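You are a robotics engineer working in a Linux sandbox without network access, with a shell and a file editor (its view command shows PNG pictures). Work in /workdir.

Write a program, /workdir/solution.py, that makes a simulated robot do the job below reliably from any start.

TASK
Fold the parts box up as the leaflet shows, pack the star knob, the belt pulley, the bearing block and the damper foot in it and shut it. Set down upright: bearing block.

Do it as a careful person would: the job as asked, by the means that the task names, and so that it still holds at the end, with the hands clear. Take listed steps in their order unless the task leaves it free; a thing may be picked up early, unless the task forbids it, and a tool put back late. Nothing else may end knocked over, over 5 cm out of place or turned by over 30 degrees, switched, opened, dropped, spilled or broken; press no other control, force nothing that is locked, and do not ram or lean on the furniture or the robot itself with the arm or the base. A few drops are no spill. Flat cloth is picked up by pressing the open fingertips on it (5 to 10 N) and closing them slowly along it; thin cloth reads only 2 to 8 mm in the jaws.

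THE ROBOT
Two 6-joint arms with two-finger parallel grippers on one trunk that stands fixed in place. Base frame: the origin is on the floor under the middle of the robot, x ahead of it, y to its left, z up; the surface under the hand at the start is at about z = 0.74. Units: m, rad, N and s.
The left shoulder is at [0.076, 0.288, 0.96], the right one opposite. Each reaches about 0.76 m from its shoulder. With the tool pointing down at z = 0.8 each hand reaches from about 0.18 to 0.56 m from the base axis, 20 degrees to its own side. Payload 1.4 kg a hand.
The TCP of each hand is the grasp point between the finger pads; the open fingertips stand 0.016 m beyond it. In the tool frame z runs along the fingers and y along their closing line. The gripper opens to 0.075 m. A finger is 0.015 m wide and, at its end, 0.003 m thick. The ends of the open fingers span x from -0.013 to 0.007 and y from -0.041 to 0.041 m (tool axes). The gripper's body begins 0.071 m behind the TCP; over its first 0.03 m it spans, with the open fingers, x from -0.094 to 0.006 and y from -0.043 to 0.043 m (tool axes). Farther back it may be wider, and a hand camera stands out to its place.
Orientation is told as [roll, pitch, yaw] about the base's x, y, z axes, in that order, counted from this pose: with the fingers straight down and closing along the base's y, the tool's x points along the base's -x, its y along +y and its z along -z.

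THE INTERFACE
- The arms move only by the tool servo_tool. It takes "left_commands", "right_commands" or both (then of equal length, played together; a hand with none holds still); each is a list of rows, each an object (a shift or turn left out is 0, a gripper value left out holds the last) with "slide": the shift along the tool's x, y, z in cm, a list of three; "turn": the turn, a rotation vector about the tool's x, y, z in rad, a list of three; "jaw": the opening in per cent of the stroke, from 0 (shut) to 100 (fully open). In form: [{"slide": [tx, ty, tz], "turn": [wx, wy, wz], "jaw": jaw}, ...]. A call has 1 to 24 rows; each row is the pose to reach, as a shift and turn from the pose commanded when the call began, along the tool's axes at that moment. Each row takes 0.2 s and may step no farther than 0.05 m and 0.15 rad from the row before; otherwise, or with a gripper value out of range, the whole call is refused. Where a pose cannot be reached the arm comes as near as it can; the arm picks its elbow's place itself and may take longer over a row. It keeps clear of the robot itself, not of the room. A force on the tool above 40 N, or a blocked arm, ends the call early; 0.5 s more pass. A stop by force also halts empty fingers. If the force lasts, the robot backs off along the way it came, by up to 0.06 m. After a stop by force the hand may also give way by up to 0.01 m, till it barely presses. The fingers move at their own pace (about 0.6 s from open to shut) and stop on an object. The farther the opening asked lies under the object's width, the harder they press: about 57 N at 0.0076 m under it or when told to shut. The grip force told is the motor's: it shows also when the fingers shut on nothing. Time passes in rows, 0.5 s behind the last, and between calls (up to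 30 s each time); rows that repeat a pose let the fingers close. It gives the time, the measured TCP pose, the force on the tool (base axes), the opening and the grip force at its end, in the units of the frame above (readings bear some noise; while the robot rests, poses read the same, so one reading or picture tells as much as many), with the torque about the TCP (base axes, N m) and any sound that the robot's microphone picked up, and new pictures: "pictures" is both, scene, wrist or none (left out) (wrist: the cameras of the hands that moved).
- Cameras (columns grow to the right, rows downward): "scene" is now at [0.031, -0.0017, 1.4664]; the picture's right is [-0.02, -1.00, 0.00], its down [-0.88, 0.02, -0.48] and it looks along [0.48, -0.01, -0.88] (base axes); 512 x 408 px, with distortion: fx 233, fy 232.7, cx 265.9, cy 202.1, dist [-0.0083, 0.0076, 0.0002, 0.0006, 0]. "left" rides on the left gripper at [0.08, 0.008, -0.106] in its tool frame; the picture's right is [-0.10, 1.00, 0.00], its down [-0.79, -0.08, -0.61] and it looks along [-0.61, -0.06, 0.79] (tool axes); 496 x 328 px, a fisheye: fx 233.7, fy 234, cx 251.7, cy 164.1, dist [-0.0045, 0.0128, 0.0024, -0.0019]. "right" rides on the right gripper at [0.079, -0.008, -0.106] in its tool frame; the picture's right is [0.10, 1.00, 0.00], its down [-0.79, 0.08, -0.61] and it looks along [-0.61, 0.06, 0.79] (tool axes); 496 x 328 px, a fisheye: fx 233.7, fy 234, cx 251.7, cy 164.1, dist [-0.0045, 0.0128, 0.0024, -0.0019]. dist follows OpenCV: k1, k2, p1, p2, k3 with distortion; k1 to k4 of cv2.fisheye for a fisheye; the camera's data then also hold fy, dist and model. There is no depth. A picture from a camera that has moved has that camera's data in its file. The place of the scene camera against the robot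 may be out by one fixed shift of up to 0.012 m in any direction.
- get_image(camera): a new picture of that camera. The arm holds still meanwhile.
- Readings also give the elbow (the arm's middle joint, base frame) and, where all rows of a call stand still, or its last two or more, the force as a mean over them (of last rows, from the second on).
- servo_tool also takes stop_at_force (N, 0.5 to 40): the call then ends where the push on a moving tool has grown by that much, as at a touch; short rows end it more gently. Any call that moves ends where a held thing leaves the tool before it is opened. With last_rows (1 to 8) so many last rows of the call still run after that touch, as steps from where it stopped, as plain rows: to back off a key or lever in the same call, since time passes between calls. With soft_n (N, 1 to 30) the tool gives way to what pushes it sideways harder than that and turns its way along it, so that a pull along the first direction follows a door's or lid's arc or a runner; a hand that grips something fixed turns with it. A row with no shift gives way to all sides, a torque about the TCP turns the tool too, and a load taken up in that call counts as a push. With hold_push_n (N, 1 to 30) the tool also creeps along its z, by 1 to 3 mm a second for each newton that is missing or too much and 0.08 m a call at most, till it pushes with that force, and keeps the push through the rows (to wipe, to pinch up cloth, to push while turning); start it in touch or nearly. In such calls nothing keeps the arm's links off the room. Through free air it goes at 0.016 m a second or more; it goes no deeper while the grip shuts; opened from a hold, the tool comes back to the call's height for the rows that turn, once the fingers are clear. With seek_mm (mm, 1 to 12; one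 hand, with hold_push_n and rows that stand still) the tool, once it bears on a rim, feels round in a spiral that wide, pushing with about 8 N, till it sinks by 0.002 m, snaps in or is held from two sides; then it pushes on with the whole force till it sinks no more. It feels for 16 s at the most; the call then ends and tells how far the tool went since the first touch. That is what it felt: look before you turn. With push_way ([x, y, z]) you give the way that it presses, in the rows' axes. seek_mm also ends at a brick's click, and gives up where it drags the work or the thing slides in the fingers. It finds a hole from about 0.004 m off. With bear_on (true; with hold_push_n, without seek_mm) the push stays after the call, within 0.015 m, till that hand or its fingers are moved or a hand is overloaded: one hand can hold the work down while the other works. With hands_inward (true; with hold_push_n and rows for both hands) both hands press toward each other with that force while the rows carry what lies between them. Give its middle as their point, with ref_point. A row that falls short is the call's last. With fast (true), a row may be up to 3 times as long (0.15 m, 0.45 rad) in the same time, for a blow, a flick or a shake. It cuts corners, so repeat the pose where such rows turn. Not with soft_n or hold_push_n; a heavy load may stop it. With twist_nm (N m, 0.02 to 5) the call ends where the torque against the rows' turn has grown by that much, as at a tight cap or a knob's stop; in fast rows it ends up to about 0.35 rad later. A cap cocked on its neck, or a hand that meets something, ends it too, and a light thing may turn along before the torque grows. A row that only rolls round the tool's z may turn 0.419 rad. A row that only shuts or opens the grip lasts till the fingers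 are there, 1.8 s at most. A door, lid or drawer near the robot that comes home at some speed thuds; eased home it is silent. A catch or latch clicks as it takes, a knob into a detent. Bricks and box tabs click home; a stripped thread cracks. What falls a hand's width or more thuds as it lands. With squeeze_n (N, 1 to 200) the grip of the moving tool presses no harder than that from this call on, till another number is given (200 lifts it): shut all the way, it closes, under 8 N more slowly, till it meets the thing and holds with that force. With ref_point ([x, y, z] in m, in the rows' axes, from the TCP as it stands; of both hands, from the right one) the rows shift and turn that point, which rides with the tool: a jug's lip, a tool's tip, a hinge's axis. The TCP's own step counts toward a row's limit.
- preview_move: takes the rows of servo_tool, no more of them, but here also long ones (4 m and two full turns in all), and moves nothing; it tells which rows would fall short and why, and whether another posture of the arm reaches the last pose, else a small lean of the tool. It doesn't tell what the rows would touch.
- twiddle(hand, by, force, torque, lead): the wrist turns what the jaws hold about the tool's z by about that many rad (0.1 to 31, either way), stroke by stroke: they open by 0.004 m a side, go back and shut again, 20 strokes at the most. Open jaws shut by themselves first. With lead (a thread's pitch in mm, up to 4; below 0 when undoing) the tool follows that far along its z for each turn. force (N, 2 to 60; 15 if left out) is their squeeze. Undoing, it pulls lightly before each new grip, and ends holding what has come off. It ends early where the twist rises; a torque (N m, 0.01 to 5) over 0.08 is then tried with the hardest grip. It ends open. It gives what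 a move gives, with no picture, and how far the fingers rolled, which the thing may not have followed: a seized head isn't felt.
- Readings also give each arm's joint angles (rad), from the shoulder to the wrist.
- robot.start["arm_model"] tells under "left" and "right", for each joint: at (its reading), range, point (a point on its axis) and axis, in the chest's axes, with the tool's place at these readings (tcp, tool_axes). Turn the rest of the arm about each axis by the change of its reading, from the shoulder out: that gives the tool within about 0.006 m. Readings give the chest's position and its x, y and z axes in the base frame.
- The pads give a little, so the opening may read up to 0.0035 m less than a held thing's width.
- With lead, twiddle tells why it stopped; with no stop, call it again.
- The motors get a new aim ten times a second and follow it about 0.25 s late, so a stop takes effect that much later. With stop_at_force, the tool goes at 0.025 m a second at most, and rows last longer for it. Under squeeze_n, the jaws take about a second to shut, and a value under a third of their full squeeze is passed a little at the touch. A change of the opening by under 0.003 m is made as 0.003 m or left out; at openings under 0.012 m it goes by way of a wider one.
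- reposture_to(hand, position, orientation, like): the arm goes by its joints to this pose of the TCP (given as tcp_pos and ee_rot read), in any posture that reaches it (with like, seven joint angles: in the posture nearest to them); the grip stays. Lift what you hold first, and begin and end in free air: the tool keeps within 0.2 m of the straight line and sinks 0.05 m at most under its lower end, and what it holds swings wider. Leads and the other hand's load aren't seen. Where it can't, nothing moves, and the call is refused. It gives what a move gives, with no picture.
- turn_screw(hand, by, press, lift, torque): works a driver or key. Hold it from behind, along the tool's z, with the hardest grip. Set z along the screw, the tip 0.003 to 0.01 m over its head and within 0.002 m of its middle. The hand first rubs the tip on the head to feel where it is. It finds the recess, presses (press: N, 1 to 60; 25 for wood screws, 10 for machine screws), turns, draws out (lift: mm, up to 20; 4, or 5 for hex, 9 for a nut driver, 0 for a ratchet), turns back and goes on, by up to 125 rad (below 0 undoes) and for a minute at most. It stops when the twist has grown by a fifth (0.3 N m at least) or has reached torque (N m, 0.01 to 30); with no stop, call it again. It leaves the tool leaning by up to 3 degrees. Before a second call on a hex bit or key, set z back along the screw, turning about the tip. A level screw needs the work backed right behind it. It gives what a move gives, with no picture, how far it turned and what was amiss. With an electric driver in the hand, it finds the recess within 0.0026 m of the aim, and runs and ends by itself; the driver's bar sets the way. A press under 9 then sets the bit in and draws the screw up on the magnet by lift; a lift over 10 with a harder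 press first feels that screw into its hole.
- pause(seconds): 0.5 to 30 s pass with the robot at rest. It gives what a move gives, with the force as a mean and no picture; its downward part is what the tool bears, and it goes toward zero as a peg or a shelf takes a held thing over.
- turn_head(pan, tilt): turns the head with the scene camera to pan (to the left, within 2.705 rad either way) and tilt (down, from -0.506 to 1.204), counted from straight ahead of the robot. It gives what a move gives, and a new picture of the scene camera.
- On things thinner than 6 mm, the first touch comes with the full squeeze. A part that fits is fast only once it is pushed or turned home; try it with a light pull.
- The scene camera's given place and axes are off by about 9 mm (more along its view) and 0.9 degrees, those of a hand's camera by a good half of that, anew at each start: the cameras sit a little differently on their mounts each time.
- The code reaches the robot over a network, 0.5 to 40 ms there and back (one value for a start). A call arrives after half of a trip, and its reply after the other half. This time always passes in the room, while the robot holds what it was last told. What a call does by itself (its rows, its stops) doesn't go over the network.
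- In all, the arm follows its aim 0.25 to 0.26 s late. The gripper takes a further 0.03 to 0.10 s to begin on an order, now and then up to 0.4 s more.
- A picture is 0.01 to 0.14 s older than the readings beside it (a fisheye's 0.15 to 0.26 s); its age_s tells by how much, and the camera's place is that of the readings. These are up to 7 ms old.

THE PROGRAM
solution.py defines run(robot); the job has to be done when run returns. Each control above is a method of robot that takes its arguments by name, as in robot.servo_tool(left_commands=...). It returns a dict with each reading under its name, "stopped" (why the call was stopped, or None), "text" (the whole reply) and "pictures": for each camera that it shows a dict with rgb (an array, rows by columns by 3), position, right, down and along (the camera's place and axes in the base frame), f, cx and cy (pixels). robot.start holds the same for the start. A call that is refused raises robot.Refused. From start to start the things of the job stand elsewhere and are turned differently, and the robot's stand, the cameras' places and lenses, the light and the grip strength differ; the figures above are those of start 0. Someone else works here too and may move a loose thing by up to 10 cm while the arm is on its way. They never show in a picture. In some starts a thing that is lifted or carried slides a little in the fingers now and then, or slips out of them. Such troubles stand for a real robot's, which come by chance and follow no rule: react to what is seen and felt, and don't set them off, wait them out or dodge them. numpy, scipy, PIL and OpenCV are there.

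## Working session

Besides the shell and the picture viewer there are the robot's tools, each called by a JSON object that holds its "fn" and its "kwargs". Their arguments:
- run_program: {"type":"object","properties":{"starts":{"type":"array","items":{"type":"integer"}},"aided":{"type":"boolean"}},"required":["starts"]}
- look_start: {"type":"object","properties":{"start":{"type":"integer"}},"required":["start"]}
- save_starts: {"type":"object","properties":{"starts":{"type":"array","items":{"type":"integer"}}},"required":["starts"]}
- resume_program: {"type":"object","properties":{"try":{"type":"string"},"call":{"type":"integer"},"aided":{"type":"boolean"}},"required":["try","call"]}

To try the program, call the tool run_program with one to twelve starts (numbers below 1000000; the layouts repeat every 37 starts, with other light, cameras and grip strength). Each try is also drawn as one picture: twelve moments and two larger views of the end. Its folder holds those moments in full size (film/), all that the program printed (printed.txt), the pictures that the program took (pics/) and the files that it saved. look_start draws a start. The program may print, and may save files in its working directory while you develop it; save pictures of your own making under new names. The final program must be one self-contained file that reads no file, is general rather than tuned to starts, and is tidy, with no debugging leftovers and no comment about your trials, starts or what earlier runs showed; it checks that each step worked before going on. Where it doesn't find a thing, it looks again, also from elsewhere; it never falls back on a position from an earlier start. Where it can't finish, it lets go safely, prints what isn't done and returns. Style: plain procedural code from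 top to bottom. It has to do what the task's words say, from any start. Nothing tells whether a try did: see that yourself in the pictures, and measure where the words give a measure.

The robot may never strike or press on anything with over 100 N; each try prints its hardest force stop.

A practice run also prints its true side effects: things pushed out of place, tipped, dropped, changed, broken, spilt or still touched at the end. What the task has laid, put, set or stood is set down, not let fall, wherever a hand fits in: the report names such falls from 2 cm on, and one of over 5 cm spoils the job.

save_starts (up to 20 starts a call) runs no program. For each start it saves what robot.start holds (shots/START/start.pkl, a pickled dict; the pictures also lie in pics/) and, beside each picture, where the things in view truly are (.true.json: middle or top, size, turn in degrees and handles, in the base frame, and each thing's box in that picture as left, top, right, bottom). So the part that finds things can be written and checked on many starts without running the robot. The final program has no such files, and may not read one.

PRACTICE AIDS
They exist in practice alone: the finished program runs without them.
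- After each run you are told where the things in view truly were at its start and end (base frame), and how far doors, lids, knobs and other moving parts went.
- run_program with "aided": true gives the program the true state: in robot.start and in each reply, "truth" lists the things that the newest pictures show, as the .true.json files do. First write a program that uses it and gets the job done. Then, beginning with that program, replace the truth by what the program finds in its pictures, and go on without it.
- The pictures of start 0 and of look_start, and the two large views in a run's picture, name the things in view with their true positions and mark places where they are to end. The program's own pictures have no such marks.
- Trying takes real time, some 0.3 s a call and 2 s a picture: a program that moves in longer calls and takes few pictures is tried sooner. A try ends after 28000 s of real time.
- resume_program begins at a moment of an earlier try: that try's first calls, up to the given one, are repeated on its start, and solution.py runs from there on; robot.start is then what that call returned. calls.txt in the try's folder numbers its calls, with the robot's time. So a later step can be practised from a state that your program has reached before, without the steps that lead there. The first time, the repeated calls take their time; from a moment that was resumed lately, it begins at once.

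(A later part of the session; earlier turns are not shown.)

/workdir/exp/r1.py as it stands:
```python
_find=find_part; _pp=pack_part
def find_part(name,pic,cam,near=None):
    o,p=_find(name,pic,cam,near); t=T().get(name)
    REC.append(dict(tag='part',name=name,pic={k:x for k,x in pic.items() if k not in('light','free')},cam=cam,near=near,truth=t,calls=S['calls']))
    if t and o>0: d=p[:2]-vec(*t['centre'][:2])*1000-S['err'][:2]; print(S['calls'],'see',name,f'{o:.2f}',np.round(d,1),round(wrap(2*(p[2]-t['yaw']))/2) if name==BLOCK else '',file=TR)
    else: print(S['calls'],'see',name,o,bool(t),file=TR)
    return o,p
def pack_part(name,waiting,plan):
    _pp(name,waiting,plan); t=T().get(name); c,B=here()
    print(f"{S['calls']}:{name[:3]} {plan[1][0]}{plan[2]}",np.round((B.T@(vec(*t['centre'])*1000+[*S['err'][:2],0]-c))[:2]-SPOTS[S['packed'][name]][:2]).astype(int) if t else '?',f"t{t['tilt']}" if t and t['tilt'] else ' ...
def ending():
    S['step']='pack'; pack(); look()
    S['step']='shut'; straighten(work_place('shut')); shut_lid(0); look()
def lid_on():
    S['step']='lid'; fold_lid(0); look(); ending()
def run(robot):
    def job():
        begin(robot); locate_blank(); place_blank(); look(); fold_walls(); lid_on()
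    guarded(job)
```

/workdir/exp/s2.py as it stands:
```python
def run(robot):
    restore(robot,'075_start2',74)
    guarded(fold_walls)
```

```bash
cd /workdir; wc -l src/* exp/r0.py exp/r1.py exp/s2.py
```

```text
  243 src/10_motion.py
  246 src/20_vision.py
   98 src/30_calib.py
  113 src/40_survey.py
  155 src/50_hands.py
   13 src/55_look.py
  164 src/57_blank.py
  313 src/60_fold.py
  267 src/70_pack.py
  100 src/80_shut.py
   52 src/85_run.py
   24 src/90_dev.py
   57 exp/r0.py
   19 exp/r1.py
    3 exp/s2.py
 1867 total
```

```bash
cd /workdir; cat src/10_motion.py src/50_hands.py
```

```text
import re
from itertools import permutations

import numpy as np
import cv2
from scipy.ndimage import gaussian_filter1d
from scipy.optimize import least_squares
from scipy.spatial.transform import Rotation as Rot

SIDE = {'left': 1, 'right': -1}
OTHER = {'left': 'right', 'right': 'left'}
SHOULDER = {'left': np.array([60.0, 300, 960]), 'right': np.array([60.0, -300, 960])}
TABLE = 740.0
DOWN = np.diag([-1.0, 1.0, -1.0])
LIMITS = np.array([[-2.583, 3.019], [-1.535, 2.059], [0.035, 3.054], [-1.535, 1.535], [0.035, 3.106], [-2.059, 2.059]])
STIFFNESS = np.array([270.0, 330, 280, 20, 22, 10])
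FRICTION = np.radians([0.05, 0.2, 0.12, 0.25, 0.29, 0.29])
NO_LOAD = np.zeros(6)
STAY = (None, None, None, None)
S = {}


class Trouble(Exception):
    """A step could not be brought about."""


class Halted(Trouble):
    """The robot ended a move early."""


# ---------------------------------------------------------------- geometry

def vec(*a):
    return np.array(a, float)


def norm(v):
    return np.linalg.norm(v, axis=-1)


def unit(v):
    return np.asarray(v, float) / norm(v)[..., None]


def sin(a):
    return np.sin(np.radians(a))


def cos(a):
    return np.cos(np.radians(a))


def wrap(a):
    return (a + 180) % 360 - 180


def rx(a):
    return np.array([[1, 0, 0], [0, cos(a), -sin(a)], [0, sin(a), cos(a)]])


def ry(a):
    return np.array([[cos(a), 0, sin(a)], [0, 1, 0], [-sin(a), 0, cos(a)]])


def rz(a):
    return np.array([[cos(a), -sin(a), 0], [sin(a), cos(a), 0], [0, 0, 1]])


def turn(v):
    return cv2.Rodrigues(np.asarray(v, float))[0]


def turn_of(R):
    return Rot.from_matrix(R).as_rotvec()


# ---------------------------------------------------------------- arms

def pose_for(hand, q):
    """Tool pose for joint angles (rad)."""
    s, d = SIDE[hand], np.degrees(q)
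    base, pitch = rz(-s * d[0]), d[1] + d[2] + d[3]
    wrist = vec(20, 0, 0) + ry(d[1]) @ vec(0, 0, 264) + ry(d[1] + d[2]) @ vec(-60, 0, 245) + ry(pitch) @ vec(0, 0, 74)
    R = base @ ry(pitch) @ rx(s * (90 - d[4])) @ rz(-s * d[5])
    return SHOULDER[hand] + base @ wrist + R @ vec(44, 0, 166.3), R


def joints_for(hand, p, R):
    """Joint angles for a tool pose, and their least distance from a limit (below 0: out of reach)."""
    s = SIDE[hand]
    w = p - R @ vec(44, 0, 166.3) - SHOULDER[hand]
    az = np.arctan2(w[1], w[0])
    L = rz(-np.degrees(az)) @ R
    z = L[:, 2]
    ph = np.arctan2(z[0], z[2]) % (2 * np.pi)
    a, b = np.hypot(w[0], w[1]) - 20 - 74 * np.sin(ph), w[2] - 74 * np.cos(ph)
    l1, l2, d = 264, np.hypot(245, 60), np.hypot(a, b)
    e = np.arccos(np.clip((d * d - l1 * l1 - l2 * l2) / (2 * l1 * l2), -1, 1))
    q2 = np.arctan2(a, b) - np.arctan2(l2 * np.sin(e), l1 + l2 * np.cos(e))
    q3 = e + np.arctan2(60, 245)
    x0 = vec(np.cos(ph), 0, -np.sin(ph))
    q = vec(-s * az, q2, q3, ph - q2 - q3, np.arccos(np.clip(-s * z[1], -1, 1)), s * np.arctan2(L[:, 1] @ x0, L[:, 0] @ x0))
    return q, min((q - LIMITS[:, 0]).min(), (LIMITS[:, 1] - q).min(), (l1 + l2 - d) / 170)


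def true_pose(hand, q, cal):
    """Where the tool really is when the motors read q; cal holds joint offsets and a shift of the arm's foot."""
    p, R = pose_for(hand, q + np.radians(cal[:6]))
    return p + cal[6:9], R


def motor_joints(hand, p, R):
    """What the motors have to read so that the tool really is at p, R, and the least distance from a limit."""
    cal = S['cal'][hand]
    q, room = joints_for(hand, p - cal[6:9], R)
    q = q - np.radians(cal[:6])
    return q, min((q - LIMITS[:, 0]).min(), (LIMITS[:, 1] - q).min(), room + 0.05)


def give(hand, q, load):
    """How far the soft joints yield when the tool exerts a load (force in N, torque about the TCP in N mm)."""
    if not load.any():
        return np.zeros(6)
    p, R = pose_for(hand, q)
    moved = [pose_for(hand, q + step) for step in np.eye(6) * 1e-4]
    return vec(*[np.r_[a - p, (A @ R.T)[[2, 0, 1], [1, 2, 0]]] @ load for a, A in moved]) * 10 / STIFFNESS


def call(name, **args):
    try:
        reply = getattr(S['robot'], name)(**args)
    except S['robot'].Refused as refusal:
        raise Halted('a move was refused: %s' % refusal)
    if 'left_tcp_pos' in reply:
        S['read'] = reply
    S['reply'] = reply
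    S['heard'] += str(reply.get('heard') or '')
    return reply


def read_pose(hand):
    r = S['read']
    return vec(*r[hand + '_tcp_pos']) * 1000, Rot.from_euler('xyz', r[hand + '_ee_rot']).as_matrix() @ DOWN


def read_joints(hand):
    return joints_for(hand, *read_pose(hand))[0]


def where(hand):
    return true_pose(hand, read_joints(hand), S['cal'][hand])


def aim(hand):
    return true_pose(hand, S['aim'][hand], S['cal'][hand])


def gap(hand):
    return S['read'][hand + '_finger_gap'] * 1000


def force(hand):
    return vec(*S['read'][hand + '_wrist_force'])


def rest_at(hand, q):
    S['aim'][hand], S['sent'][hand], S['load'][hand], S['trim'][hand] = q, pose_for(hand, q), np.zeros(6), np.zeros(6)


def begin(robot):
    S.clear()
    S.update(robot=robot, reply=robot.start, read=robot.start, views=[], places=[], folds={}, heard='')
    S.update({key: {} for key in ('aim', 'sent', 'load', 'trim', 'lag', 'jaw', 'cal', 'tips')})
    for hand in SIDE:
        rest_at(hand, read_joints(hand))
        S['jaw'][hand], S['cal'][hand], S['tips'][hand], S['lag'][hand] = gap(hand), np.zeros(15), [], np.zeros(6)
    for hand in SIDE:
        anchor(hand)


def anchor(hand):
    """In free air: command the hand's aim outright, so that later shifts count from a known pose."""
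    q = S['aim'][hand]
    p, R = pose_for(hand, q)
    call('reposture_to', hand=hand, position=(p / 1000).tolist(), orientation=Rot.from_matrix(R @ DOWN).as_euler('xyz').tolist())
    rest_at(hand, q)


def command(hand, p, R, opening, load):
    """The pose to send so that the tool, in spite of friction and softness, is at p, R and exerts the load."""
    q = motor_joints(hand, p, R)[0]
    S['lag'][hand] = np.clip(S['lag'][hand] + q - S['aim'][hand], -FRICTION, FRICTION)
    S['aim'][hand], S['jaw'][hand], S['load'][hand] = q, opening, load
    return (*pose_for(hand, q + give(hand, q, load) + S['lag'][hand] + S['trim'][hand]), opening)


def move(left=None, right=None, step=30, **options):
    """Play lists of poses (position, rotation, opening, load; None: unchanged); pose i of both lists is reached together."""
    ways = {h: w for h, w in (('left', left), ('right', right)) if w}
    rows = {h: [] for h in ways}
    last = {h: (*aim(h), S['jaw'][h], S['load'][h]) for h in ways}
    for i in range(max(len(w) for w in ways.values())):
        goal = {h: [old if new is None else new for new, old in zip(w[min(i, len(w) - 1)], last[h])] for h, w in ways.items()}
        n = 1
        for h in ways:
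            (p0, R0, _, f0), (p1, R1, _, f1) = last[h], goal[h]
            far, angle, load = norm(p1 - p0), norm(turn_of(R0.T @ R1)), norm(f1[:3] - f0[:3])
            n = max(n, int(np.ceil(max(far / step, (far + 5 * load) / 42, (angle + 0.015 * load) / 0.125) - 1e-3)))
        for h in ways:
            (p0, R0, j0, f0), (p1, R1, j1, f1) = last[h], goal[h]
            w = turn_of(R0.T @ R1)
            rows[h] += [(p0 + (p1 - p0) * t, R0 @ turn(w * t), j0 + (j1 - j0) * t, f0 + (f1 - f0) * t) for t in np.arange(1, n + 1) / n]
        last = goal
    for first in range(0, len(next(iter(rows.values()))), 24):
        args = dict(options)
        for h in ways:
            p0, R0 = S['sent'][h]
            part = [command(h, *row) for row in rows[h][first:first + 24]]
            args[h + '_commands'] = [{'slide': (R0.T @ (p - p0) / 10).tolist(), 'turn': turn_of(R0.T @ R).tolist(),
                                      'jaw': float(np.clip(j / 0.75, 0, 100))} for p, R, j in part]
            S['sent'][h] = part[-1][:2]
        reply = call('servo_tool', **args)
        if reply['stopped'] or 'hand out of reach' in reply['text']:
            rest = {h: [(*aim(h), S['jaw'][h], S['load'][h])] for h in SIDE}
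            for h in SIDE:
                if reply['stopped'] or h + ' hand out of reach' in reply['text']:
                    rest_at(h, read_joints(h))
            S['adrift'] = True
            let_slip = re.search(r'row (\d+).*left the tool', reply['stopped'] or '')
            if S.get('carrying') or not let_slip:
                raise Halted(reply['stopped'] or 'a pose was out of reach')
            return move(**{**rest, **{h: rows[h][first + int(let_slip[1]) - 1:] or rows[h][-1:] for h in ways}}, step=step, **options)


def go(hand, *way, **options):
    move(**{hand: list(way)}, **options)


def settle(*hands, **options):
    """In free air: take out what the joints still lack of their aim."""
    for hand in hands:
        S['trim'][hand] = np.clip(S['trim'][hand] + S['aim'][hand] - read_joints(hand), -0.015, 0.015)
    move(**{hand: [STAY] for hand in hands}, **options)


# ---------------------------------------------------------------- hands at the box
# A pose is (position, rotation, opening, load). Turns R are told in the box frame, counted from straight down:
# rz(90) has the camera toward the front, rx(+) tilts the hand toward the front and ry(+) toward the right.

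HAND = {1: 'right', -1: 'left'}
MIRROR = np.diag([-1.0, 1.0, 1.0])
FINGER = np.array([(6 - u * (13 + h), v * (2.6 + 0.27 * h), 16 - h)
                   for h in np.arange(0, 72, 1.5) for u in np.linspace(0, 1, 8) for v in (0, 1)])
BODY = np.array([(x, y, z) for x in (-97, 10) for y in (-62, 62) for z in (-50, -95)] + [(102, 0, -100), (102, 0, -132), (0, 45, 10), (0, -45, 10)])


def here():
    return box_frame(S['places'][-1])


def sided(s, R):
    """A turn for the right hand (s = 1), or its mirror image for the left one (s = -1)."""
    return R if s > 0 else MIRROR @ R @ MIRROR @ rz(180)


def lean(toward, by, yaw):
    return rz(toward) @ ry(by) @ rz(yaw - toward)


def blend(R0, R1, share):
    return R0 @ turn(turn_of(R0.T @ R1) * np.clip(share, 0, 1))


def corner(R, y=0):
    """The lower corner of a fingertip."""
    return min(((6, y, 16), (-7, y, 16)), key=lambda at: (R @ DOWN @ at)[2])


def pose(point, R, at=(0, 0, 16), jaw=None, push=(0, 0, 0)):
    """The pose that has the tool's point `at` on a point of the box frame and pushes there."""
    c, B = here()
    R, F = B @ R @ DOWN, B @ vec(*push)
    return c + B @ vec(*point) - R @ vec(*at), R, jaw, np.r_[F, np.cross(R @ vec(*at), F)]


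def shifted(p, by, jaw=None):
    """A pose moved along the box's axes, without its load."""
    return p[0] + here()[1] @ vec(*by), p[1], p[2] if jaw is None else jaw, NO_LOAD


def backed(p, by, jaw=None):
    """A pose drawn back along the fingers, without its load."""
    return p[0] - p[1][:, 2] * by, p[1], p[2] if jaw is None else jaw, NO_LOAD


def pitched(p, angle, up=0):
    """A pose carried along when the box is tipped forward about its front crease."""
    c, B = here()
    pivot, W = c + B @ vec(0, -72, 0), B @ rx(angle) @ B.T
    return pivot + W @ (p[0] - pivot) + UP * up, W @ p[1], p[2], p[3]


def spot(name, folds, x, y, z=0):
    R, t = frames(folds)[name]
    return t + R @ vec(x, y, z)


def finger_points(opening, fingers=(-1, 1)):
    return np.vstack([(FINGER + [0, opening / 2, 0]) * [1, s, 1] for s in fingers])


def against(name, folds, at, R, opening=0, finger=0, push=0, off=0):
    """The pose at which a finger (0: both) just bears on a panel's outer face, with its tip over the point `at` of the blank."""
    Rp, t = frames(folds)[name]
    tip = vec(0, finger * opening / 2, 16)
    points = (finger_points(opening, [finger] if finger else [-1, 1]) - tip) @ (R @ DOWN).T @ Rp + vec(*at, 0)
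    outline = np.array(PANELS[name][3], float)[[0, 1, 10, 11] if name == 'inner' else slice(None)]
    way, d = unit(np.roll(outline, -1, 0) - outline), points[:, None, :2] - outline
    depth = points[(way[:, 0] * d[..., 1] - way[:, 1] * d[..., 0] > 0).all(1), 2].max()
    return pose(t + Rp @ vec(*at, -depth - off), R, tip, opening, Rp[:, 2] * push)


def pinch(name, folds, at, heading, flip, opening=0):
    """The pose that has a panel between the pads, the fingers pointing along it in the direction heading of the blank."""
    Rp, t = frames(folds)[name]
    z, y = vec(cos(heading), sin(heading), 0), UP * flip
    return pose(t + Rp @ vec(*at, 1.5), Rp @ np.stack([np.cross(y, z), y, z], 1) @ DOWN, (0, 0, 0), opening)


def two_tips(a, b, push_a, push_b, pitch):
    """The pose with one fingertip on a and the other on b, each pushing, and the camera toward the front."""
    c, B = here()
    y, opening = unit(b - a), norm(b - a)
    z = unit(np.cross(y, vec(0, cos(pitch), sin(pitch))))
    R = B @ np.stack([np.cross(y, z), y, z], 1)
    load = sum(np.r_[B @ F, np.cross(R @ vec(0, s * opening / 2, 16), B @ F)] for F, s in ((push_a, -1), (push_b, 1)))
    return c + B @ (a + b) / 2 - R[:, 2] * 16, R, opening, load


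def on_map(layer, points):
    return sample(layer, (points[..., 1::-1] - [MAP_Y[0, 0], MAP_X[0, 0]]) / CELL, edge=cv2.BORDER_REPLICATE)


def room(hand, poses):
    """How far the arm stays from its limits (rad) and the hand from the robot's plate, its shoulder and the leaflet's stand (dm)."""
    joints, margins = zip(*[motor_joints(hand, *p[:2]) for p in poses])
    body = np.array([p + BODY @ R.T for p, R in (pose_for(hand, q) for q in joints)])
    plate = norm(body - np.clip(body, [-300, -500, 785], [163, 500, 862])).min() - 8
    shoulder = norm((body - SHOULDER[hand])[..., :2]).min() - 85
    stand = on_map(S['stand'], body - (body[..., 2:] - TABLE) * [0.55, 0, 0]).min() if 'stand' in S else 99
    return min(*margins, plate / 100, shoulder / 100, stand / 100)


def easiest(hand, choices, poses_for):
    """The first choice that leaves the arm ample room at all its poses, or else the one that leaves the most."""
    return max(choices, key=lambda choice: min(room(hand, poses_for(choice)), 0.25))


def jaws(squeeze=40, **openings):
    """Open or shut the fingers where the hands stand."""
    move(**{hand: [(None, None, opening, None)] + [STAY] * 3 for hand, opening in openings.items()}, squeeze_n=squeeze)


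def travel(over=0, **goals):
    """Through free air to the goals: straight, or if need be by way of a height over the table, turning as the joints would."""
    ways = {}
    for hand, (p1, R1, opening, _) in goals.items():
        p0, R0 = aim(hand)
        a, b = [easiest(hand, [vec(*p[:2], max(p[2], TABLE + over)) + unit(SHOULDER[hand] - p) * [k, k, 0] * (p[2] < TABLE + over) for k in (0, 10, 20)],
                        lambda c: [(c, R)]) for p, R in ((p0, R0), (p1, R1))]
        qa, qb = motor_joints(hand, a, R0)[0], motor_joints(hand, b, R1)[0]
        across = []
        for t in (0.2, 0.4, 0.6, 0.8):
            (swung, R), straight = true_pose(hand, qa + (qb - qa) * t, S['cal'][hand]), a + (b - a) * t
            swung[2] = max(swung[2], straight[2])
            across.append(easiest(hand, [(straight + (swung - straight) * k, R, None, NO_LOAD) for k in (0, 0.5, 1)], lambda p: [p]))
        ways[hand] = [(a, R0, None, NO_LOAD), (a, R0, opening, NO_LOAD), *across, (b, R1, opening, NO_LOAD), (p1, R1, opening, NO_LOAD)]
    move(**ways, step=40)


def parked(hand):
    return vec(215, 470 * SIDE[hand], 960), rz(20 * SIDE[hand]) @ DOWN, None, NO_LOAD


def park(*hands):
    """Draw the hands back beside the robot; by the joints, where the direct way is barred."""
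    try:
        travel(130, **{hand: parked(hand) for hand in hands})
    except Halted:
        let_go()
        for hand in hands:
            S['aim'][hand] = motor_joints(hand, *parked(hand)[:2])[0]
            anchor(hand)


def aside(hand):
    """Out of the other hand's way, and not far."""
    return vec(330, S['places'][-1][1] * 0.6 + SIDE[hand] * 320, 930), DOWN, None, NO_LOAD
```

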